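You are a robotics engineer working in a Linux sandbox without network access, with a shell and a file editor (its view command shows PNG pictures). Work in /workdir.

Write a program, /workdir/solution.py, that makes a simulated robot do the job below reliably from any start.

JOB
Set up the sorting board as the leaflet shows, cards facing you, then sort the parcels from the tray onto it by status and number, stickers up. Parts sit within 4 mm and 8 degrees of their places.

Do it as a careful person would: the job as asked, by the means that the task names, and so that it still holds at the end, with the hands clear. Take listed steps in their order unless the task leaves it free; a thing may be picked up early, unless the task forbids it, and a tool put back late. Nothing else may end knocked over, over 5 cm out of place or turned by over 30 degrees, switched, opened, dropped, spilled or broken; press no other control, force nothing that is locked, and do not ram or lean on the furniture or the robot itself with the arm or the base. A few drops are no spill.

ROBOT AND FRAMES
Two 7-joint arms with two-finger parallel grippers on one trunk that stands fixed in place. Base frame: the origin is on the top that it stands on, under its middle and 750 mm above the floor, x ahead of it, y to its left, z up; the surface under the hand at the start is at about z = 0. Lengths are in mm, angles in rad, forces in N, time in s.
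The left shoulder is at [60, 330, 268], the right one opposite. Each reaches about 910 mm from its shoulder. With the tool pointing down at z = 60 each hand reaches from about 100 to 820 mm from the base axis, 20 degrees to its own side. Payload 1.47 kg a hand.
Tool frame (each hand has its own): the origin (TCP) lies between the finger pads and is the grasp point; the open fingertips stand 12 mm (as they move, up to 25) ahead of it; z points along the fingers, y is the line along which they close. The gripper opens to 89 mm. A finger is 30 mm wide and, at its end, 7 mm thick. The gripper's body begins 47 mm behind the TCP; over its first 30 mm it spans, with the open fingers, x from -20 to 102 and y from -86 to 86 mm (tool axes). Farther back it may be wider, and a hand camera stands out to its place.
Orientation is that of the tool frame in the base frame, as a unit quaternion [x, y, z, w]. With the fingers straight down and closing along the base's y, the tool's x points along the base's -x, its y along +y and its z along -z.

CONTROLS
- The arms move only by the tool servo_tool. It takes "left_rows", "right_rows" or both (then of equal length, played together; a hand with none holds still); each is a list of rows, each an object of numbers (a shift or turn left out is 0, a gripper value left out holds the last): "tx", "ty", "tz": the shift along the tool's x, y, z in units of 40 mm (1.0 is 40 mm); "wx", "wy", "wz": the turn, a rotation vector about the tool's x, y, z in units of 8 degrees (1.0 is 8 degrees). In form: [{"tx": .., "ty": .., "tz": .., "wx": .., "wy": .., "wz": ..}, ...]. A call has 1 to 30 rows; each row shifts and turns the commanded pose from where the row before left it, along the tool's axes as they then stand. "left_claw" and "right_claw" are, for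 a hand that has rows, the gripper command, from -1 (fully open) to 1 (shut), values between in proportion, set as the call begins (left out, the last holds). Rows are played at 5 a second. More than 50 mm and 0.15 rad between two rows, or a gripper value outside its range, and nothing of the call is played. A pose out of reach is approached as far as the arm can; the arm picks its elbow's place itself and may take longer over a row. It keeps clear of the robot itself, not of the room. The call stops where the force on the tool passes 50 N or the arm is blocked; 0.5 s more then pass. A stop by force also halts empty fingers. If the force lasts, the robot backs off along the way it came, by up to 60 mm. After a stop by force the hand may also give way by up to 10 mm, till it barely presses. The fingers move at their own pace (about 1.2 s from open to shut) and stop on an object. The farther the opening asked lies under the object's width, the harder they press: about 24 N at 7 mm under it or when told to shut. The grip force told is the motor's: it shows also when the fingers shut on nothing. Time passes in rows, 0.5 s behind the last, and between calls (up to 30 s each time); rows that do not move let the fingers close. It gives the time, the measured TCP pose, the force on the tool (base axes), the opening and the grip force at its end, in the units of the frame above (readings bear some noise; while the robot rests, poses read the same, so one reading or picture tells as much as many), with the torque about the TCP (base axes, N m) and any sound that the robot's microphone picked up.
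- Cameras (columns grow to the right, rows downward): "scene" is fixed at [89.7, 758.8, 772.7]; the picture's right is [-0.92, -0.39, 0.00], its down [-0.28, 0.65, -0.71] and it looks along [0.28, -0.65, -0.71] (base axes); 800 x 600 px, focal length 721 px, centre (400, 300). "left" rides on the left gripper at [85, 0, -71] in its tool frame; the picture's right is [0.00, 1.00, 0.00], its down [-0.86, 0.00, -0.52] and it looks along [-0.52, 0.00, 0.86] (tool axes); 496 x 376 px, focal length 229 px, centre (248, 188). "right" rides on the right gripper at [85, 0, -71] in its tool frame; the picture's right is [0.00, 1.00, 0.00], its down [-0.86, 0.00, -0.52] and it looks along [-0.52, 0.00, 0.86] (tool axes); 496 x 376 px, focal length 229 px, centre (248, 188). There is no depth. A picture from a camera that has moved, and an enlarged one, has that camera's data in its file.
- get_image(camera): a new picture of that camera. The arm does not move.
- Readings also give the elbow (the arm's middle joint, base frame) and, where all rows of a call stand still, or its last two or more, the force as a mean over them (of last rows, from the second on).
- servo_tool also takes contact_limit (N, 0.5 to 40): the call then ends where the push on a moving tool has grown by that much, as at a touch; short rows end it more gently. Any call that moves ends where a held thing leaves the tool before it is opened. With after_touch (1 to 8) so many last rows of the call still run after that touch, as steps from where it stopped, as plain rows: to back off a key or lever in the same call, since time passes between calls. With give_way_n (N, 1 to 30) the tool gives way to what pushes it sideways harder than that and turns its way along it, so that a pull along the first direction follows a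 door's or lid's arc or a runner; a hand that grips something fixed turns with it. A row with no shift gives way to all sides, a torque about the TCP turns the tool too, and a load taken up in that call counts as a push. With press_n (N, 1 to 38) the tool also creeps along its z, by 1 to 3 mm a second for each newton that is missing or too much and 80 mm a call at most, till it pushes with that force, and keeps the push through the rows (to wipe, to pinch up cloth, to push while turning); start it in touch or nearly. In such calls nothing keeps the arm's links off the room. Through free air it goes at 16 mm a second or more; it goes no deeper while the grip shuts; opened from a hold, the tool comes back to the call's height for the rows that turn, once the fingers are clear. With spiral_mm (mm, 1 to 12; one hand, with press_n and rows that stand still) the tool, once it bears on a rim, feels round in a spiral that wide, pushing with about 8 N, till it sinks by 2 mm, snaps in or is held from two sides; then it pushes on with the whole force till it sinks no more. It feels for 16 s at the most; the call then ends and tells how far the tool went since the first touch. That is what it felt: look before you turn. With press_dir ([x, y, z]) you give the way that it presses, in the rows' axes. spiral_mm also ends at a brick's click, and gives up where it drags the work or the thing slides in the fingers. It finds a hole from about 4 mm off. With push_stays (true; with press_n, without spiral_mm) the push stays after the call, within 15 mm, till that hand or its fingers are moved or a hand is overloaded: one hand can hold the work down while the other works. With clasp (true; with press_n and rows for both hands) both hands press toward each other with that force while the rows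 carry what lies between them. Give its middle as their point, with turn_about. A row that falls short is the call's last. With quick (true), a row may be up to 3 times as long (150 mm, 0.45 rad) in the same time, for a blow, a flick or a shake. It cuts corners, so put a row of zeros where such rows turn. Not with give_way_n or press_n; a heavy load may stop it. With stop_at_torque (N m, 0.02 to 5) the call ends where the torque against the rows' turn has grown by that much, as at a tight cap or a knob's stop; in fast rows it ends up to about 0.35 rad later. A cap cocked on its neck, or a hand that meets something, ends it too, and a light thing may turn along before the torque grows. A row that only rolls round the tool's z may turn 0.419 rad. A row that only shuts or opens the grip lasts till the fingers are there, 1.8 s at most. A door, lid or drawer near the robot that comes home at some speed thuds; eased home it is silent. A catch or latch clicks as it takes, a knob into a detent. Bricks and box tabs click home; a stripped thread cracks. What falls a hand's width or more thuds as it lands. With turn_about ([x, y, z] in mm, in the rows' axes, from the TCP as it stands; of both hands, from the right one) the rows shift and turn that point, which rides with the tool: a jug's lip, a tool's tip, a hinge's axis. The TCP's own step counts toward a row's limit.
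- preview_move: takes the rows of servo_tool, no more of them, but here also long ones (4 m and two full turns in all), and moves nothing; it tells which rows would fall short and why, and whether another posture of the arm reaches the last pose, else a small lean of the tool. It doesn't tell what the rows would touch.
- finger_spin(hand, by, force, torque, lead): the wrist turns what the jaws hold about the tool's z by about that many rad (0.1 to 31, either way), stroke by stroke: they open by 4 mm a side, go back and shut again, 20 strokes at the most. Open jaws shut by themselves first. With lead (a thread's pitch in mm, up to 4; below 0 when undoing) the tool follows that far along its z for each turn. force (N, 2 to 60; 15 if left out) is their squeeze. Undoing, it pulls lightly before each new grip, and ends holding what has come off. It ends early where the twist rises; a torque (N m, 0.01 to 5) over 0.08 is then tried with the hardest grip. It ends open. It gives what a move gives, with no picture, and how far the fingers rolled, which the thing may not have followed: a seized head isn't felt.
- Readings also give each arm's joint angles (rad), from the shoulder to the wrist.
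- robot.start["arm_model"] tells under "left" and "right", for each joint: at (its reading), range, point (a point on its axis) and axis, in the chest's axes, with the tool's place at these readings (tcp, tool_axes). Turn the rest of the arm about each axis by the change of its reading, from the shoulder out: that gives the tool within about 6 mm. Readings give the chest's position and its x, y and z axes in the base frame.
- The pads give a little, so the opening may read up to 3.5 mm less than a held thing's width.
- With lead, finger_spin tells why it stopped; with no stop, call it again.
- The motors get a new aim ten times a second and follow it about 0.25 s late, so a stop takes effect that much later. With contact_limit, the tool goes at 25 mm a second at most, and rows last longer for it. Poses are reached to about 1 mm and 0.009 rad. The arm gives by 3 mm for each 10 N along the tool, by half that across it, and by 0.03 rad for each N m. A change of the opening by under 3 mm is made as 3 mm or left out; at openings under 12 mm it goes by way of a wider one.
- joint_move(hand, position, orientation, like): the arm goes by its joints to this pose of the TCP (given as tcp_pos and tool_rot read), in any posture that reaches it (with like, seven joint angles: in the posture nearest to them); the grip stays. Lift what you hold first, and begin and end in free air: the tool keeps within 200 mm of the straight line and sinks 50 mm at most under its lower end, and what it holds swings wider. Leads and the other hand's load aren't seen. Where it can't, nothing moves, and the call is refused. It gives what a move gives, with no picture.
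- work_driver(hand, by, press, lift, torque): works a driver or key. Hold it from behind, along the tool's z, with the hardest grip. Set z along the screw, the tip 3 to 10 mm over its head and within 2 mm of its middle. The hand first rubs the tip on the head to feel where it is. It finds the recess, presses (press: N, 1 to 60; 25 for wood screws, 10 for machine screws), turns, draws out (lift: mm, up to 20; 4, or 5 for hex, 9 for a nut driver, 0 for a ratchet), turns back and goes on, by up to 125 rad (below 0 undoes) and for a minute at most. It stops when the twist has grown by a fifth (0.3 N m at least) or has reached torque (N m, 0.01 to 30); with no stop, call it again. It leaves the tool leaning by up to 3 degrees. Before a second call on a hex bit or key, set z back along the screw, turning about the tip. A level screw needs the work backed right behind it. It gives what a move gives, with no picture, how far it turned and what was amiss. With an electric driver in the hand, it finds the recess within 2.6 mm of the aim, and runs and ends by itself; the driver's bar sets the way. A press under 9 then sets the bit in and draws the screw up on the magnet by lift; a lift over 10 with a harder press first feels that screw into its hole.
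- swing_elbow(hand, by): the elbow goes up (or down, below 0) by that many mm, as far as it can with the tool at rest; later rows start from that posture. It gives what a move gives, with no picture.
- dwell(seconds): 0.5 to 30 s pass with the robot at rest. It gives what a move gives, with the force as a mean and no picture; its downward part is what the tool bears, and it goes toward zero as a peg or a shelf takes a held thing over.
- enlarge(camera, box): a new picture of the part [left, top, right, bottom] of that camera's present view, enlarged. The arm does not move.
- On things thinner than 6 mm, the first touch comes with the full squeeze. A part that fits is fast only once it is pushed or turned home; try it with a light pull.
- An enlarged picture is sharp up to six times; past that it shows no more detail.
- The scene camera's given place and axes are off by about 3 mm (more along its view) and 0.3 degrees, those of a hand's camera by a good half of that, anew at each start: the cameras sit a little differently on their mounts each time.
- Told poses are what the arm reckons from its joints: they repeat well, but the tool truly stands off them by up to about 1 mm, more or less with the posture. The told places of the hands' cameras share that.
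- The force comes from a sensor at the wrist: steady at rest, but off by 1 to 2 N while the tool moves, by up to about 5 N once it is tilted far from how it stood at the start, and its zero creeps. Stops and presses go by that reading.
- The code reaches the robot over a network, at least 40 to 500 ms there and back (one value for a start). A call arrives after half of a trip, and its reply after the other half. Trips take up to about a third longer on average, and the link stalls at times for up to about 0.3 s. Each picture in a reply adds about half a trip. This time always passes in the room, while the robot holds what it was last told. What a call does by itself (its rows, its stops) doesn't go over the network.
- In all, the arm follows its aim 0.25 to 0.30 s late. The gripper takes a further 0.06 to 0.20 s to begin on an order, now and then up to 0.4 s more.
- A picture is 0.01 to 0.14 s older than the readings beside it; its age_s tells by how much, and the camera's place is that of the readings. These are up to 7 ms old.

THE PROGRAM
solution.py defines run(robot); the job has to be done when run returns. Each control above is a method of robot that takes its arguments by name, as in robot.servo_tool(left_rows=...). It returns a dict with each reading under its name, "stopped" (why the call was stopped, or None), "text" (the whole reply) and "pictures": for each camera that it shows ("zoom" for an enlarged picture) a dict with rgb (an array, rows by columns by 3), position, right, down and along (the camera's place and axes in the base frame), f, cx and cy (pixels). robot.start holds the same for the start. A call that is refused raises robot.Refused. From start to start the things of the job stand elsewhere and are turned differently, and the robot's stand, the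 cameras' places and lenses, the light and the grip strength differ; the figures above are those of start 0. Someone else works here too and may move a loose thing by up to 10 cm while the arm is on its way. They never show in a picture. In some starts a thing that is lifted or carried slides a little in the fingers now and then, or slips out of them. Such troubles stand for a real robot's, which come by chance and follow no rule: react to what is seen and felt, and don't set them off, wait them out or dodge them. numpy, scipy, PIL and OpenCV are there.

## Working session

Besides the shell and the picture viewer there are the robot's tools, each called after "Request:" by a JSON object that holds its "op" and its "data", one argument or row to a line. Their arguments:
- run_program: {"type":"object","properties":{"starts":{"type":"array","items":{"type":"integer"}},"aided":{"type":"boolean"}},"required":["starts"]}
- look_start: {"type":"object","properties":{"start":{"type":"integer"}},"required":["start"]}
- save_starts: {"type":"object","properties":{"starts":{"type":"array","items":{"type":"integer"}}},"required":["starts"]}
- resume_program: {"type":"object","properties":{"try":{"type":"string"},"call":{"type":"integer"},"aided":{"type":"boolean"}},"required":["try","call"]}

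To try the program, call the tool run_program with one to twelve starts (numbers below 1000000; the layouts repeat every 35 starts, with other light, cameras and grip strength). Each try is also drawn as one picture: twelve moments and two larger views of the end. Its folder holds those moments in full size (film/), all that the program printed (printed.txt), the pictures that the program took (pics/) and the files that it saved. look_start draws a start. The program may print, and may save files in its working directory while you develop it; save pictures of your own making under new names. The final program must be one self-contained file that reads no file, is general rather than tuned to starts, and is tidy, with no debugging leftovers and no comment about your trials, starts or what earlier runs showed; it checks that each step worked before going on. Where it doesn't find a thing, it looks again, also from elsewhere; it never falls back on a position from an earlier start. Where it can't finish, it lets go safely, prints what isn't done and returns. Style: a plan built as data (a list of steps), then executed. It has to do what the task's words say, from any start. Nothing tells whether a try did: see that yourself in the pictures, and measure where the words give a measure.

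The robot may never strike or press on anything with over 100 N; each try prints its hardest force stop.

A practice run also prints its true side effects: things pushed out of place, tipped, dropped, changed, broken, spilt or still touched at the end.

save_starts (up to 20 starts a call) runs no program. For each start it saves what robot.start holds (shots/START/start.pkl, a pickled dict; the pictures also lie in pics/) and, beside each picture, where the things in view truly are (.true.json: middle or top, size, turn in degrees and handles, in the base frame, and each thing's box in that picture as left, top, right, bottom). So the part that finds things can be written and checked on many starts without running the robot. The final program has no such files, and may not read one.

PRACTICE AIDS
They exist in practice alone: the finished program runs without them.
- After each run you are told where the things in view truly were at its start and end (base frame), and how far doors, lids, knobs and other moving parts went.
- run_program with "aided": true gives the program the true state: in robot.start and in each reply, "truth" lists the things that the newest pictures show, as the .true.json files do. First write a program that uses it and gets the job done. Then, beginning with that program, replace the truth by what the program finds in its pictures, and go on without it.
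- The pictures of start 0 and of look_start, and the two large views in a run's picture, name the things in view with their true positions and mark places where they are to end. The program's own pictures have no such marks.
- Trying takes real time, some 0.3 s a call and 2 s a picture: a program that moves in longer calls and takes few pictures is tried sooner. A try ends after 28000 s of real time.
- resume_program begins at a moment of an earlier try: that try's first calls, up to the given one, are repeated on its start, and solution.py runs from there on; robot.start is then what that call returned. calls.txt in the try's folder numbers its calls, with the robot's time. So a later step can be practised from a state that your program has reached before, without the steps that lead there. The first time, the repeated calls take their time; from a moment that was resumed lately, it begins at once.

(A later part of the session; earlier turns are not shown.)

```bash
cd /workdir; cat dev/src/30_board* dev/src/40_parts*
```

```text
# ---------------------------------------------------------------- the board

PRINT = Marks(Lines.join([Lines.rectangle(*BOX, 10, 9).moved(frame(x, y, MAT_Z)) for x in ROW_X for y in LANE_Y]),
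              white_line, 8)
FREELY, LOOSELY, FLAT_ON_TABLE = (8, 8, 15, 5, 10, 10), (5, 5, 3, 1, 0.5, 0.5), (5, 5, 0.05, 1, 0.01, 0.01)


def search_board(view):
    """Looks for the printed boxes anywhere and at any heading; None if they aren't there."""
    chart = Chart(view, frame(*view.origin[:2], MAT_Z), 400, 450, 1.0)
    level = cv2.GaussianBlur(np.log(paleness(chart.rgb) + 12), (0, 0), 0.8)
    thin = cv2.morphologyEx(level, cv2.MORPH_TOPHAT, np.ones((6, 6)))
    grey = np.ptp(chart.rgb, axis=2) < 0.4 * chart.rgb.max(2)
    marks = cv2.GaussianBlur(np.clip(thin * grey, 0, 0.25), (0, 0), 2.0)[::3, ::3]
    guesses = []
    for yaw in np.arange(0, 180, 1.5):
        stencil = np.zeros((161, 161), np.float32)
        lines = PRINT.lines.moved(frame(240, 240, yaw=yaw) @ frame(-ROW_X[1]))
        points = np.concatenate([lines.points + at * lines.along for at in range(-5, 6)])
        np.add.at(stencil, tuple(np.round(points[:, :2].T / 3).astype(int)), 1)
        stencil = cv2.GaussianBlur(stencil, (0, 0), 0.6) - cv2.GaussianBlur(stencil, (0, 0), 4)
        _, score, _, (column, row) = cv2.minMaxLoc(cv2.filter2D(marks, -1, stencil / np.linalg.norm(stencil)))
        guesses.append((score, chart.pose_at(3 * row, 3 * column, yaw) @ frame(-ROW_X[1], 0, -MAT_Z)))
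    guess = max(guesses, key=lambda guess: guess[0])[1]
    board, (sighting,) = fit(view, guess, [PRINT], (3.4, 2.5, 1.0), LOOSELY)
    if len(sighting.lines) < 0.4 * len(PRINT.lines):
        return None
    board = upright(at_height(board, 0))
    turned = board @ frame(2 * ROW_X[1], yaw=180)
    return max((board, turned), key=lambda pose: numbering_match(view, pose))


def numbering_match(view, board):
    """How well the boxes read 1, 2, 3 from the card rail on, were the board at this pose."""
    return sum(digit_scores(paleness(Chart(view, board @ frame(x, y, MAT_Z), 24, 18, 1.0).rgb), 17, 29, 4)[row]
               for row, x in enumerate(ROW_X) for y in LANE_Y)


def white_balance(view, board):
    """The gains that give the mat its true colour."""
    mat = np.nanmedian(view.sample(apply(board, grid(range(-130, 110, 3), range(-190, 190, 3), MAT_Z))), axis=(0, 1))
    return MAT_COLOUR * mat.mean() / mat


def camera_mount(views, board):
    """How a camera truly sits relative to its told pose, and the board's pose, from several views."""
    board = at_height(board, 0)
    guesses = [board @ frame(x, y) for x, y in product((0, -5, 5), repeat=2)]
    sightings = [best_fit(view, guesses, [PRINT], (3.4, 2.5, 1.0), LOOSELY)[1][0] for view in views]
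    if min(len(sighting.lines) for sighting in sightings) < 25:
        raise Trouble("the board isn't where it was")
    slack = np.array([2, 2, 2, 0.3, 0.3, 0.3, 20, 20, 0.3, 5, 0.03, 0.03])

    def errors(change):
        mount, moved = frame(*(change * slack)[:6]), board @ frame(*(change * slack)[6:])
        return np.concatenate([s.misses(moved, mount) / np.sqrt(len(s.lines)) for s in sightings] + [0.1 * change])

    result = least_squares(errors, np.zeros(12))
    if np.linalg.norm(result.fun[:-12]) > 0.6 * np.sqrt(len(views)):
        raise Trouble("the views of the board don't agree")
    return frame(*(result.x * slack)[:6]), upright(board @ frame(*(result.x * slack)[6:]))


# ---------------------------------------------------------------- the parts

class Part:
    """A thing to put on the board. Its frame lies in the middle of its top, with x along its length.

    spot() gives rough poses from high above, recognise() makes sure of one in an enlarged view,
    pinpoint() measures it from just above, and in_hand() measures it between the fingers.
    """
    symmetries, headings, changes_hands, slides = (0,), (0, 180), False, True
    approach, pace, leeway, shut = 38.0, 5.0, 12.0, 0.0
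    least_room, finger_room, drag_force, overshoot = -np.inf, 16.0, 6.0, 0.0

    @property
    def at_rest(self):
        """Its pose above the place on which it is set down."""
        return frame(z=self.height)

    def corners(self, pose, margin):
        """The corners of a box round as much of it as is worth a look."""
        half_x, half_y = self.length / 2 + margin, self.width / 2 + margin
        return apply(pose, list(product((-half_x, half_x), (-half_y, half_y), (0, -self.visible_depth))))

    def distances(self, pose, points):
        """How far points lie beside or above it; below 0 inside."""
        x, y, z = np.moveaxis(apply(inverse(pose), points), -1, 0)
        return np.max([np.abs(x) - self.length / 2, np.abs(y) - self.width / 2, z], axis=0)

    def is_hemmed_in(self, hand, others):
        """Whether one of the others would come under or between the fingertips of a hand at this pose."""
        sides = np.outer((-1, 1), self.opening / 2 + np.arange(-4, 9, 3)).ravel()
        tips = apply(hand, grid(range(-15, 16, 3), sides, 4 - tip_length(self.opening)))
        return any(other.distances(at, tips).min() < self.least_room for other, at in others)

    def way_out(self, pose, grip, others):
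        """The short shift that best gets it off what it leans on and gives the fingers room among the others."""
        rim = Lines.rectangle(self.length, self.width, 3, 0).points
        floor = at_height(upright(pose), apply(pose, rim - (0, 0, self.height))[:, 2].min())
        sides = np.outer((-1, 1), self.opening / 2 + np.array([0, 4, 7])).ravel()
        outline, fingers = apply(floor, rim), apply(floor, grid(grip[0, 3] + np.arange(-15, 16, 3), sides))

        def room(points, enough):
            return min([enough] + [other.distances(at, points).min() for other, at in others
                                   if at[2, 3] > floor[2, 3] + 4])

        def merit(shift):
            squeezes = [room(outline + shift * share, 0) for share in (0.3, 0.6, 1)]
            downhill = min(shift @ pose[:3, 2], 6)
            cost = np.linalg.norm(shift) * (0.1 + 0.2 * np.count_nonzero(squeezes)) - 2 * min(squeezes)
            return room(fingers + shift, self.finger_room) + downhill - cost

        return max((apply(frame(yaw=yaw), (length, 0, 0)) for yaw in range(0, 360, 15) for length in range(6, 49, 6)),
                   key=merit)


class Plate(Part):
    """A thin plate that stands in slots and is known by its top edge."""
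    width, slides = 5.0, False
    opening, held_widths, release = 24.0, (2.0, 7.0), 18.0

    @property
    def marks(self):
        return Marks(Lines.rectangle(self.length, self.width, self.length / 24, 1.6), falling(self.level, 0.2), 2.0)

    def spot(self, view):
        chart = Chart(view, frame(*view.origin[:2], RACK_Z + self.height), 380, 260, 0.7)
        level = cv2.morphologyEx(self.level(chart.rgb), cv2.MORPH_OPEN, np.ones((3, 3)))
        return chart.rectangles(level, (0.92 * self.length, 1.1 * self.length), (3, 9), 0.7)

    def fit_top(self, view, pose, marks):
        pose, sightings = fit(view, pose, [marks], ((10, 5), 1.5), (8, 8, 4, 3, 0.01, 0.01))
        ahead, behind, left, right = support(sightings)
        whole = min(ahead, behind) >= 2 and max(left, right) >= 16
        return pose if whole and -8 < pose[2, 3] - self.height < RAIL_Z + 4 else None

    def pinpoint(self, view, pose):
        """Goes by the sides and the nearer end."""
        marks = self.marks.facing((np.sign(apply(inverse(pose), view.origin)[0]), 0, 0), -0.5)
        pose, sightings = fit(view, pose, [marks], ((12, 6), 1.0), (8, 8, 0, 3, 0, 0))
        ahead, behind, left, right = support(sightings)
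        return pose if ahead + behind >= 2 and min(left, right) >= 4 else None

    def sits(self, error, tolerance):
        """Whether it is down in its slots, in which its top may lean to either side."""
        x, y, z = error[:3, 3]
        return abs(x) < tolerance + 0.5 and abs(y) < 7 and -7 < z < self.proud and abs(yaw_of(error)) < 2.5


class Divider(Plate):
    name, colour = "divider", "navy"
    length, height, visible_depth = 278.0, 45.0, 0.0
    symmetries, leans = (0, 180), (0,)
    lookout, viewpoint = (0, 0), (0, 0)
    nudges, proud = ((0, 0), (0, 0), (-1.5, 0), (1.5, 0), (0, 2), (0, -2)), 2.5

    @staticmethod
    def level(rgb):
        return whiteness(rgb)

    def grip(self, pose, lean):
        return frame(53, 0, -9)

    def recognise(self, view, pose):
        return self.fit_top(view, pose, self.marks)

    def in_hand(self, view, hand, held):
        """The fingers line the divider up, so only the end under the camera has to be seen."""
        held = frame(held[0, 3], 0, held[2, 3], yaw=180 * (held[1, 1] < 0))
        end = replace(self.marks.facing(held[0, :3], 0.5), run=1.0)
        pose, sightings = fit(view, hand @ held, [end], (10, 1.0), (8, 0.01, 0.01, 0.01, 0.01, 0.01))
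        if support(sightings).sum() < 2:
            return held
        edge = apply(pose, end.lines.points.mean(0))
        top_or_foot = [view.cast(edge, pose @ frame(z=z)) for z in (0, -self.height)]
        held[0, 3] = apply(inverse(hand), top_or_foot)[:, 0].min() - self.length / 2
        return held


class Card(Plate):
    """A lane card; its face looks along its y and is printed like a large sticker."""
    sticker = frame(0, Plate.width / 2, -28, roll=-90)
    length, height, visible_depth = 80.0, 70.0, 70.0
    leans = (0, -10, -20, 10)
    lookout, viewpoint = (0, 50), (0, 130)
    nudges, proud = ((0, 0), (0, 0), (2.2, 0), (-2.2, 0), (0, 2), (0, -2), (4, 0), (-4, 0)), 6.0

    def __init__(self, colour):
        self.colour, self.name = colour, f"{colour} card"
        self.panel = Marks(Lines.rectangle(*CARD_PANEL, 5, 6), panel_edge(colour), 4)

    def level(self, rgb):
        return tint(rgb, self.colour)

    def grip(self, pose, lean):
        return frame(z=-7, pitch=lean)

    def recognise(self, view, pose):
        if apply(inverse(pose), view.origin)[1] < 0:
            pose = pose @ frame(yaw=180)
        pose = self.fit_top(view, pose, self.marks.facing((0, -1, 0), -0.5))
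        if pose is None or apply(inverse(pose), view.origin)[1] < 30:
            return None
        return pose if self.shows_face(view, pose) else pose @ frame(yaw=180)

    def shows_face(self, view, pose):
        """Whether the side toward the camera has the coloured border and the tinted panel; the back is white."""
        def strength(xs, y, zs):
            return np.median(purity(np.nan_to_num(view.sample(apply(pose, list(product(xs, [y], zs))))), self.colour))
        border, panel = (strength(xs, self.width / 2, range(-38, -9, 2)) for xs in ((-38, 38), range(-30, 31)))
        return border + panel > 0.55 * strength(range(-35, 36, 5), 0, [0])

    def reads_right(self, view, sticker):
        """Whether a face at this pose has this card's colour, with the large characters in its upper half."""
        strips = [Chart(view, sticker @ frame(0, y), 30, 1, 0.5).rgb.mean(-1) for y in (-9, 9)]
        characters, blank = np.percentile(strips, 8, axis=(1, 2))
        return characters < 0.95 * blank and has_status(Chart(view, sticker, 33, 21, 1.5), self.colour)

    def in_hand(self, view, hand, held):
        top = self.marks.lines
        x = apply(held, top.points)[:, 0]
        foot = top[top.across @ held[0, :3] > 0.5].moved(frame(z=-self.height))
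        marks = [Marks(top[(x > 20) | (x < -36)], falling(self.level, 0.1), 2), Marks(foot, falling(paleness, 0.1), 2)]
        guesses = [frame(z=-slid) @ hand @ held @ frame(pitch=pitch)
                   for pitch in (0, -9, 9) for slid in range(0, 31, 5)]
        pose, (top, foot) = best_fit(view, guesses, marks, ((6, 1.5), 1.5), (8, 1, 8, 0.3, 4, 0.01))
        return inverse(hand) @ pose if min(*top.lines.per_side(), len(foot.lines)) >= 2 else None


class Parcel(Part):
    """A parcel, known by its sticker; its x points from the sticker to the shipping label."""
    length, width, height, visible_depth = 75.0, 55.0, 50.0, 0.0
    opening, held_widths, release, least_room = 64.0, (40.0, 57.0), 8.0, 1.0
    leans = (0, -10, -20, 7, 14, 18)
    lookout, viewpoint = (-55, 0), (0, 0)
    nudges = ((0, 0),) * 3
    label = Marks(Lines.rectangle(0, 28, 2, 0)[15:30], falling(greyness, 0.15), 2)

    def __init__(self, colour, number):
        self.colour, self.number, self.name = colour, number, f"{colour} parcel {number}"
        self.panel = Marks(Lines.rectangle(*STICKER_PANEL, 3, 4.5), panel_edge(colour), 3)
        self.sticker = frame(-17.5)

    @property
    def marks(self):
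        return self.panel.moved(self.sticker)

    def grip(self, pose, lean):
        return frame(z=np.clip(33 - pose[2, 3], -8, 0), pitch=lean)

    @staticmethod
    @lru_cache(maxsize=len(STATUSES))
    def stickers(view, colour):
        """Where stickers may be, judging by their pale panels or by their borders of this colour."""
        chart = Chart(view, frame(*view.origin[:2], 46), 380, 260, 0.7)
        pale = cv2.morphologyEx(paleness(chart.rgb), cv2.MORPH_OPEN, np.ones((2, 2)))
        patches = chart.rectangles(pale, (33, 44), (19, 28), 0.85)
        patches += chart.rectangles(tint(chart.rgb, colour), (38, 48), (23, 32), 0.85)
        return [patch @ frame(yaw=yaw) for patch in patches for yaw in (-90, 90)]

    def spot(self, view):
        return [sticker @ inverse(self.sticker) for sticker in self.stickers(view, self.colour)
                if self.reads_right(view, sticker)]

    def reads_right(self, view, sticker):
        """Whether a sticker at this pose has this parcel's colour and number."""
        if not has_status(Chart(view, sticker, 10, 17, 1.0), self.colour):
            return False
        ink = -Chart(view, sticker @ frame(-0.5, -13), 11.7, 8.4, 0.3).rgb[..., :2].mean(-1)
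        scores = digit_scores(ink, 24, 50, 7)
        return scores.argmax() + 1 == self.number and scores.max() > 0.65

    def fit_sticker(self, view, poses, slack):
        """The pose of the sticker that lies nearest to where it would be at one of these poses."""
        guesses = []
        for sticker in (pose @ self.sticker for pose in poses):
            chart = Chart(view, sticker, 40, 40, 0.4)
            patches = [patch @ frame(yaw=yaw) for yaw in (-90, 90)
                       for patch in chart.rectangles(paleness(chart.rgb), (32, 45), (16, 30), 0.85)]
            guesses += sorted(patches, key=lambda patch: sum(gap(patch, sticker)))[:1] + [sticker]
        sticker, sightings = best_fit(view, guesses, [self.panel], (3, 1.5, 1.0), slack)
        return sticker if (support(sightings) >= 0.5 * self.panel.lines.per_side()).all() else None

    def recognise(self, view, pose):
        sticker = self.fit_sticker(view, [pose], (5, 5, 10, 5, 0.3, 0.3))
        if sticker is None or tilt_of(sticker) > 12 or not self.reads_right(view, sticker):
            return None
        return sticker @ inverse(self.sticker)

    def pinpoint(self, view, pose):
        """Also finds the parcel's middle: sticker and label lie at set distances from its two ends."""
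        sticker = self.fit_sticker(view, [pose], (5, 5, 5, 5, 0.3, 0.3))
        if sticker is None or not self.reads_right(view, sticker):
            return None
        edge, sightings = fit(view, sticker @ frame(49.5), [self.label], (8, 1), (5, 0.01, 0.01, 5, 0.01, 0.01))
        if support(sightings).sum() >= 8:
            ahead = (inverse(sticker) @ edge)[0, 3] + LABEL_TO_END
            self.length, self.sticker[0, 3] = STICKER_TO_END + ahead, (STICKER_TO_END - ahead) / 2
        return upright(sticker @ inverse(self.sticker))

    def in_hand(self, view, hand, held):
        """The fingers square the parcel up, which shows how its sticker lies on it."""
        guesses = [frame(z=-slid) @ hand @ held for slid in (0, 9, 18, 27)]
        sticker = self.fit_sticker(view, guesses, (5, 3, 5, 5, 5, 0.5))
        if sticker is None:
            return None
        seen = inverse(hand) @ sticker @ inverse(self.sticker)
        pitch = np.degrees(np.arctan2(seen[0, 2], seen[2, 2]))
        held = frame(seen[0, 3], 0, seen[2, 3], pitch=pitch) @ frame(yaw=180 * (seen[1, 1] < 0))
        self.sticker = upright(inverse(hand @ held) @ sticker)
        return held

    def sits(self, error, tolerance):
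        return np.hypot(*error[:2, 3]) < tolerance and abs(error[2, 3]) < 9 and gap(error, frame())[1] < 5
```

```bash
cd /workdir; cat dev/src/45_fallen* dev/src/50_arm*
```

```text
class Fallen(Part):
    """A plate that lies on its side, which is then its top. Crosswise, its x runs along the plate's height.

    It is held edge to edge, and so only gently, or it would buckle.
    """
    visible_depth, release = 0.0, 10.0
    symmetries, leans = (0, 180), (0,)
    approach, pace, leeway = 55.0, 2.5, 5.5
    finger_room, drag_force, overshoot = 3.0, 28.0, 12.0

    def __init__(self, plate, crosswise=False):
        self.plate, self.changes_hands, self.name = plate, not crosswise, f"fallen {plate.name}"
        self.length, self.width = (plate.height, plate.length) if crosswise else (plate.length, plate.height)
        self.height, self.offset = plate.width, 0 if crosswise else min(self.length / 2 - 16, 53)
        self.opening, self.shut = self.width + 9, self.width - 3
        self.held_widths = (self.width - 5, self.width + 3)

    def grip(self, pose, lean):
        return frame(self.offset, 0, tip_length(self.opening) - self.height - 2)

    def holds(self, pose, obstacles):
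        """The ways to take it, each as a part with its pose and with how awkward it is."""
        for part, at, awkward in ((self, pose, 0), (Fallen(self.plate, crosswise=True), pose @ frame(yaw=90), 10)):
            if part.opening <= FULL_OPENING:
                yield part, at, awkward + 30 * (abs(at[2, 1]) > 0.45 or tilt_of(at) > 35)

    def face_level(self, rgb):
        return tint(rgb, self.plate.colour)

    def level_at(self, view, pose):
        """What the side at this pose stands out by: the face's colour, a card's white back, or None."""
        rgb = Chart(view, pose, 0.45 * self.length, 0.45 * self.width, 2.0).rgb
        if (np.percentile(purity(rgb, self.plate.colour), (35, 90)) > (0.15, 0.45)).all():
            return self.face_level
        grey = np.median(np.ptp(rgb, axis=2) / (rgb.max(2) + 1)) < 0.13
        bright = np.percentile(whiteness(rgb), 35) > 0.55 * np.percentile(whiteness(view.rgb), 99)
        return whiteness if grey and bright and isinstance(self.plate, Card) else None

    def spot(self, view):
        chart = Chart(view, frame(*view.origin[:2], 25), 380, 260, 1.0)
        white = cv2.morphologyEx(whiteness(chart.rgb), cv2.MORPH_OPEN, np.ones((7, 7)))
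        lengths, widths = np.outer((self.length, self.width), (0.6, 1.2))
        return [pose for level in (self.face_level(chart.rgb), white)
                for pose in chart.rectangles(level, lengths, widths, 0.8) if self.level_at(view, pose)]

    def fit_side(self, view, guesses, reaches, slack=FREELY, of_each_edge=0.25):
        """The pose at which its outline shows, if enough of that does."""
        level = self.level_at(view, guesses[0]) or whiteness
        outline = Lines.rectangle(self.length - 1, self.width - 0.5, 4 + self.length / 50, 5)
        pose, sightings = best_fit(view, guesses, [Marks(outline, falling(level, 0.2), 4)], reaches, slack)
        shares = support(sightings) / outline.per_side()
        whole = shares.min() >= of_each_edge and shares.mean() > 0.65
        return pose if whole and -3 < pose[2, 3] < 75 and tilt_of(pose) < 65 else None

    def recognise(self, view, pose):
        """A slight roll hardly shows from above, so it counts as level where that fits."""
        turns, tilts = [pose, pose @ frame(yaw=90)], ((0, 0), (-35, 0), (35, 0), (0, -35), (0, 35))
        tilted = [turn @ frame(pitch=pitch, roll=roll) for turn in turns for pitch, roll in tilts]
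        pose = self.fit_side(view, turns, (12, 4, 1.5), (*FREELY[:5], 0), of_each_edge=0.75)
        if pose is None:
            pose = self.fit_side(view, tilted, (12, 4, 1.5))
        return pose if pose is not None and self.level_at(view, pose) else None

    def pinpoint(self, view, pose):
        return self.fit_side(view, [pose], (6, 1.5), of_each_edge=0)

    def in_hand(self, view, hand, held):
        return frame(held[0, 3], 0, held[2, 3], yaw=180 * (held[1, 1] < 0))


class Askew(Part):
    """A part that doesn't stand upright, known by its sticker.

    Its frame is that of a box round it, in which the part is turned as given.
    """
    symmetries, headings, leans = (0, 180), (0,), (0,)
    lean_to_take, lean_to_set_down = 18.0, 47.0

    def __init__(self, part, turned=frame(), size=None):
        self.part, self.name = part, f"tumbled {part.name}"
        self.size = np.array(size or (part.length, part.width, part.height))
        self.length, self.width, self.height = np.abs(turned[:3, :3]) @ self.size
        self.inside = frame(*-turned[:3, 3] - (0, 0, self.height / 2)) @ turned @ frame(z=part.height / 2)
        self.tilt = np.degrees(np.arctan2(turned[0, 2], turned[2, 2]))
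        self.lean = np.clip(self.tilt - self.lean_to_set_down, 0, self.lean_to_take)
        self.visible_depth, self.opening = self.height, min(self.width + self.release, FULL_OPENING)

    @property
    def at_rest(self):
        """It is set down so nearly upright that it settles that way."""
        turn = frame(pitch=-min(self.tilt, self.lean + self.lean_to_set_down))
        axes = (turn @ self.inside)[:3, :3]
        length, _, height = np.abs(axes) @ self.size
        return frame(min(45 - length / 2, 14 * axes[0, 2]), 0, height / 2) @ turn @ frame(z=self.height / 2)

    def grip(self, pose, lean):
        to_surface = 0.5 / (np.abs(self.inside[2, :3]) / self.size).max()
        return frame(z=to_surface - self.height / 2 - self.grip_depth, pitch=self.lean)

    def holds(self, pose, obstacles):
        """The ways to take it, with the box's x toward where the part's top faces."""
        for across in pose[:3, self.closing_axes].T:
            x, y, z = across * np.copysign(1, np.cross(pose[:3, 2], across)[2])
            slope = np.degrees(np.arcsin(z))
            box = frame(yaw=np.degrees(np.arctan2(-x, y)), roll=np.clip(slope, -15, 15))
            way = type(self)(self.part, inverse(box) @ pose)
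            yield way, pose @ inverse(way.inside), (slope / 8) ** 2

    def recognise(self, view, pose):
        """Of the poses at which the sticker reads right, takes the one that its panel fits best."""
        part, fits = self.part, []
        for guess in chain(*self.stickers(view)):
            if part.reads_right(view, guess):
                sticker, (sighting,) = fit(view, guess, [part.panel], (3, 1.5, 1.0), FREELY)
                shares = sighting.lines.per_side() / part.panel.lines.per_side()
                if shares.min() >= 0.25 and shares.mean() > 0.7 and part.reads_right(view, sticker):
                    fits.append((np.exp(-(sighting.misses(sticker) / 0.2) ** 2).sum(), sticker))
        return max(fits, key=lambda fitted: fitted[0])[1] @ inverse(part.sticker) if fits else None

    def pinpoint(self, view, pose):
        """The sticker doesn't show from above, so the fingers have to feel their way."""
        return pose

    def in_hand(self, view, hand, held):
        return held


class Cocked(Askew):
    """A card that stands on a side or on a corner."""
    closing_axes, grip_depth, slides = [1], 0.0, False
    held_widths, release = Plate.held_widths, 21.0

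    def stickers(self, view):
        """For each pale patch of the card's colour, the poses at which its face would look like that."""
        for corners in view.patches(paleness(view.rgb) * (purity(view.rgb, self.part.colour) > 0.1)):
            yield [pose for pose in view.poses_of(corners, CARD_PANEL)
                   if 0 < pose[2, 3] < 150 and 55 < tilt_of(pose) < 125]

    def spot(self, view):
        pose = self.recognise(view, None)
        return [] if pose is None else [pose]


class Tumbled(Askew):
    """A parcel that lies aslant; it can be taken by its ends or by its sides."""
    closing_axes, grip_depth = [0, 1], 10.0
    held_widths, release, finger_room, least_room = (27.0, 82.0), 12.0, 8.0, 1.0

    def stickers(self, view):
        """For each patch of the parcel's colour, the poses at which a sticker would look like that."""
        for corners in view.patches(tint(view.rgb, self.part.colour)):
            yield [pose for pose in view.poses_of(corners, STICKER) if -40 < pose[2, 3] < 150 and tilt_of(pose) < 75]

    def spot(self, view):
        return [frame(*poses[0][:3, 3]) for poses in self.stickers(view) if poses]

    def pinpoint(self, view, pose):
        sticker = self.part.fit_sticker(view, [pose @ self.inside], (5, 5, 5, 2, 0.3, 0.3))
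        return pose if sticker is None else sticker @ inverse(self.inside @ self.part.sticker)


class Bare(Tumbled):
    """A tumbled parcel that is known only by the plain side that is up, as these views show it."""

    def __init__(self, parcel, box, views):
        super().__init__(parcel, frame(pitch=90), box[::-1])
        self.views = views

    def stencils(self, yaw):
        """Weights, on a chart of 2 mm pitch, for the four edges of its top at this heading and for its inside."""
        x, y, _ = np.moveaxis(apply(frame(yaw=-yaw), grid(range(-50, 51, 2), range(-50, 51, 2))), -1, 0)
        beyond = np.array([x, -x, y, -y]) - np.repeat((self.length, self.width), 2)[:, None, None] / 2 + 1
        rims = np.exp(-(beyond / 1.5) ** 2) * (beyond == beyond.max(0))
        return [stencil / stencil.sum() for stencil in (*rims, beyond.max(0) < -4)]

    @staticmethod
    def matches(boxes, yaws, views, plane, reach, obstacles=()):
        """For each box and heading, how well and where on a plane the views best agree on a plain top like that."""
        charts = [Chart(view, plane, reach + 50, reach + 50, 2.0) for view in views]
        count = np.maximum(sum(chart.seen for chart in charts), len(views) / 2)
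        edges = (sum(chart.edges() for chart in charts) / count).astype(np.float32)
        cardboard = np.minimum(1.3 * sum(is_cardboard(chart.rgb) for chart in charts) / count, 1).astype(np.float32)
        below = apply(plane, grid(range(-reach, reach + 1, 2), range(-reach, reach + 1, 2), -22))
        free = np.all([thing.distances(at, below) > 0 for thing, at in obstacles], axis=0)
        for box, yaw in product(boxes, yaws):
            *rims, inside = box.stencils(yaw)
            outlined = cv2.filter2D(edges, -1, np.mean(rims, axis=0) - inside / 2)
            scores = (outlined * cv2.filter2D(cardboard, -1, inside) ** 3)[25:-25, 25:-25] * free
            row, column = np.unravel_index(scores.argmax(), scores.shape)
            sides = [(rim * edges[row:row + 51, column:column + 51]).sum() + 1e-3 for rim in rims]
            score = scores[row, column] * np.sqrt(min(sides) / np.mean(sides))
            yield score, box, charts[0].pose_at(row + 25, column + 25, yaw)

    @classmethod
    def search(cls, parcel, views, spot, obstacles):
        """The parcel in this guise and its pose, if the views show it near the spot."""
        length, width, height = parcel.length, parcel.width, parcel.height
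        boxes = [cls(parcel, box, views)
                 for box in ((length, height, width), (length, width, height), (width, height, length))]
        planes = [frame(*spot, z) for z in range(33, 106, 3)]
        sweep = (cls.matches(boxes, range(0, 180, 6), views, plane, 140, obstacles) for plane in planes)
        score, box, pose = max(chain(*sweep), key=lambda match: match[0])
        return (box, pose) if score > 0.45 else None

    def plainness(self, pose, obstacles):
        """How much of the side toward +x is plain cardboard, as far as the views show it."""
        points = apply(pose, list(product([self.length / 2], np.linspace(-0.35, 0.35, 9) * self.width,
                                          np.linspace(-0.65, -0.2, 6) * self.height)))
        samples = [0.7] * 15
        for view in self.views:
            sight = (view.origin - pose[:3, 3]) / np.linalg.norm(view.origin - pose[:3, 3])
            rays = points[:, None] + np.arange(3, 70, 3)[:, None] * sight
            clear = np.all([thing.distances(at, rays).min(1) > 2 for thing, at in obstacles], axis=0)
            colours = view.sample(points)
            if sight @ pose[:3, 0] > 0.3:
                samples += list(is_cardboard(colours[clear & (colours.max(-1) > 28)]))
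        return np.mean(samples)

    def holds(self, pose, obstacles):
        """The ways to take it so as to turn one of its sides up, best the one that is least plain."""
        crosswise = Bare(self.part, (self.width, self.length, self.height), self.views)
        ways = [(part, pose @ frame(yaw=yaw)) for part, yaw in zip((self, crosswise) * 2, range(0, 360, 90))]
        doubts = [50 * part.plainness(at, obstacles) + abs(part.length - self.part.height) for part, at in ways]
        return [(*way, min(doubt - min(doubts), 24)) for way, doubt in zip(ways, doubts)]

    def pinpoint(self, view, pose):
        score, _, pose = max(self.matches([self], range(-9, 10, 3), [view], pose, 10), key=lambda match: match[0])
        return pose if score > 0.1 else None


class Slab(Part):
    """The body of the board or one of its rails, as something that may be in the way."""

    def __init__(self, near, far, top):
        self.length, self.width, self.place = far - near, 2 * BOARD_HALF[1], frame((near + far) / 2, 0, top)


SLABS = Slab(-160, 160, MAT_Z), Slab(-160, -140, RAIL_Z), Slab(115, 160, RAIL_Z)


# ---------------------------------------------------------------- the arms

# A hand's pose is kept upright: z out of the back of the hand, x toward its camera.
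FLIP = frame(roll=180)
CAMERA_IN_HAND = np.array([85.0, 0.0, 71.0])
FULL_OPENING = 89.0
HAND_LENGTH, WRIST_OFFSET = 247.0, 76.0
SWING_Z = 220.0
SHOULDER_BULGE, SHOULDER_CLEARANCE = np.array([20.0, -15.0]), 137.0


def tip_length(opening):
    """How far the fingertips stand ahead of the TCP; they swing on links of 52 mm."""
    return np.sqrt(52 ** 2 - (opening / 2 - 10) ** 2) - 27


def hand_points(opening):
    """Points in the fingertips, in the links above them, and on the underside of the gripper's body."""
    def pair(thickness, z):
        return grid(range(-16, 17, 4), np.outer((-1, 1), opening / 2 + np.arange(0, thickness + 1, 4)).ravel(), z)

    groups = pair(8, 8 - tip_length(opening)), pair(20, 20), grid(range(-20, 103, 4), (-86, 0, 86), 47)
    return np.concatenate([group.reshape(-1, 3) for group in groups])


def eye(x, y, z, pitch):
    """The pose of a hand whose camera is at this point."""
    return frame(x, y, z, pitch=pitch) @ frame(*-CAMERA_IN_HAND)


class Arm:
    def __init__(self, robot, side):
        self.robot, self.side, self.state = robot, side, robot.start
        self.sign = 1 if side == "left" else -1
        self.shoulder = np.add(robot.start["chest position"], robot.start["arm_model"][side]["point"][0])
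        view = View.of(robot.start["pictures"][side])
        self.camera = replace(view, pose=inverse(self.pose) @ view.pose)
        self.mount, self.balance = np.eye(4), np.ones(3)

    def reading(self, name):
        return self.state[f"{self.side}_{name}"]

    @property
    def pose(self):
        tool = frame(*self.reading("tcp_pos"))
        tool[:3, :3] = Rotation.from_quat(self.reading("tool_rot")).as_matrix()
        return tool @ FLIP

    def look(self):
        return View.of(self.robot.get_image(camera=self.side)["pictures"][self.side], self.mount, self.balance)

    def zoom(self, box):
        reply = self.robot.enlarge(camera=self.side, box=list(map(int, box)))
        return View.of(reply["pictures"]["zoom"], self.mount, self.balance)

    def look_at(self, points):
        """The closest view that holds these points, as far as the camera sees them."""
        whole = np.array(self.camera.rgb.shape[1::-1])
        camera = replace(self.camera, pose=self.pose @ self.camera.pose @ self.mount)
        pixels = np.clip(camera.project(points), 0, whole)
        size = np.round(whole * max(1 / 6, *np.ptp(pixels, axis=0) / whole))
        corner = np.clip(np.round((pixels.min(0) + pixels.max(0) - size) / 2), 0, whole - size)
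        return self.zoom([*corner, *(corner + size)])

    def panorama(self):
        """The strip between the open fingers, twice enlarged."""
        height, width = self.camera.rgb.shape[:2]
        upper, lower = (self.zoom([width / 4, top, 3 * width / 4, top + height / 2]) for top in (0, height / 2))
        return replace(upper, rgb=np.vstack([upper.rgb, lower.rgb]))

    def bearing(self, pose):
        x, y, _ = apply(pose, (0, 0, HAND_LENGTH)) - self.shoulder
        return np.degrees(np.arctan2(y, x))

    def twist(self, pose):
        return wrap(yaw_of(pose) - self.bearing(pose))

    def crowding(self, pose):
        """By how many mm the gripper at this pose comes too close to the other arm's shoulder."""
        other = (self.shoulder[:2] * (1, self.sign) + SHOULDER_BULGE) * (1, -self.sign)
        return SHOULDER_CLEARANCE - np.linalg.norm(apply(pose, (20, 0, 80))[:2] - other)

    def strain(self, pose):
        """By about how many mm a pose lies outside the arm's comfortable range."""
        x, y, z = apply(inverse(pose), self.shoulder)
        stretch = np.hypot(np.hypot(x, y) - WRIST_OFFSET, z - HAND_LENGTH)
        cramp = max(140 - stretch, 160 - np.hypot(x, y), self.crowding(pose))
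        return max(0, stretch - 600, cramp, 2 * (abs(self.twist(pose)) - 150))

    def path(self, goals, step):
        """Poses along straight lines through the goals; the hand turns the way that its wrist allows."""
        poses, start = [], self.pose
        wrist = self.sign * np.degrees(self.reading("joint angles")[6])
        twist = wrist + wrap(self.twist(start) - wrist)
        for goal in goals:
            turn = self.twist(goal) - twist + self.bearing(goal) - self.bearing(start)
            if gap(start, goal)[1] < 30 and abs(twist + wrap(self.twist(goal) - twist)) < 190:
                turn = wrap(turn)
            lean = Rotation.from_matrix((inverse(frame(yaw=turn) @ start) @ goal)[:3, :3]).as_rotvec()
            shift = goal[:3, 3] - start[:3, 3]
            count = int(max(np.linalg.norm(shift) / step, (abs(turn) + np.degrees(np.linalg.norm(lean))) / 8.4)) + 1
            for share in np.arange(1, count + 1) / count:
                pose = frame(yaw=turn * share) @ start
                pose[:3, :3] = pose[:3, :3] @ Rotation.from_rotvec(lean * share).as_matrix()
                pose[:3, 3] = start[:3, 3] + shift * share
                poses.append(pose)
            start, twist = goal, twist + turn - self.bearing(goal) + self.bearing(start)
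        return poses

    def move(self, *goals, step=45.0, settle=1, touch=None, **options):
        """Goes through the goals. With `touch` (N) it ends at such a push, and tells whether it did."""
        poses = [self.pose] + self.path(goals, step) + [goals[-1]] * settle
        rows = []
        for before, after in zip(poses, poses[1:]):
            change = inverse(before @ FLIP) @ after @ FLIP
            values = [*change[:3, 3] / 40, *Rotation.from_matrix(change[:3, :3]).as_rotvec(degrees=True) / 8]
            rows.append(dict(zip(("tx", "ty", "tz", "wx", "wy", "wz"), map(float, values))))
        for first in range(0, len(rows), 30):
            limit = {} if touch is None else {"contact_limit": touch}
            self.state = self.robot.servo_tool(**{f"{self.side}_rows": rows[first:first + 30]}, **limit, **options)
            stopped = self.state["stopped"]
            if stopped and touch is not None and "as much as was asked" in stopped:
                return True
            if stopped:
                raise Trouble(stopped)
        return False

    def move_exactly(self, goal, within=0.8):
        """Goes to the goal, and makes up for what the arm falls short."""
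        for _ in range(3):
            distance, angle = gap(self.pose, goal)
            if distance < within and angle < 0.7 * within:
                return
            self.move(goal)
        if gap(self.pose, goal)[0] > within + 3:
            raise Trouble(f"the {self.side} arm doesn't reach")

    def set_fingers(self, opening):
        claw = 1 - 2 * min(opening, FULL_OPENING) / FULL_OPENING
        self.state = self.robot.servo_tool(**{f"{self.side}_rows": [{"tx": 0.0}], f"{self.side}_claw": claw})

    def back_off(self, release, distance):
        """Opens the fingers by so much and draws them back along their length."""
        self.set_fingers(self.reading("gripper_width") + release)
        self.move(self.pose @ frame(z=distance), step=20)
        self.set_fingers(FULL_OPENING)

    def rise(self, z, step=45.0):
        if self.pose[2, 3] < z - 3:
            self.move(at_height(self.pose, z), step=step, settle=0)

    def cross(self, goal, step):
        """Goes to the goal, by a bend forward if the straight way leads close by the other shoulder."""
        closest = max(self.path([goal], 20), key=self.crowding)
        bends = self.crowding(closest) > -10 and gap(self.pose, goal)[0] > 20
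        self.move(*[frame(50) @ closest] * int(bends), goal, step=step, settle=2)

    def travel(self, goal, clear_z, step=45.0):
        """Goes to the goal, crossing the table no lower than `clear_z`."""
        self.rise(clear_z)
        self.cross(at_height(goal, max(goal[2, 3], clear_z)), step)
        if goal[2, 3] < clear_z:
            self.move(goal, step=step)

    def swing_to(self, goal, shoulder_in=0.0):
        """Takes the empty hand to a pose high up, by the joints so that the elbow ends above the arm."""
        self.rise(SWING_Z)
        first, last = self.sign * np.radians([-self.bearing(goal), self.twist(goal)])
        posture = [first + shoulder_in, -0.2, -shoulder_in, 2.1, 0.0, 1.2, last]
        try:
            self.state = self.robot.joint_move(
                hand=self.side, position=goal[:3, 3].tolist(), like=posture,
                orientation=Rotation.from_matrix((goal @ FLIP)[:3, :3]).as_quat().tolist())
        except self.robot.Refused:
            self.travel(goal, goal[2, 3])
        if self.state["stopped"]:
            raise Trouble(self.state["stopped"])
```

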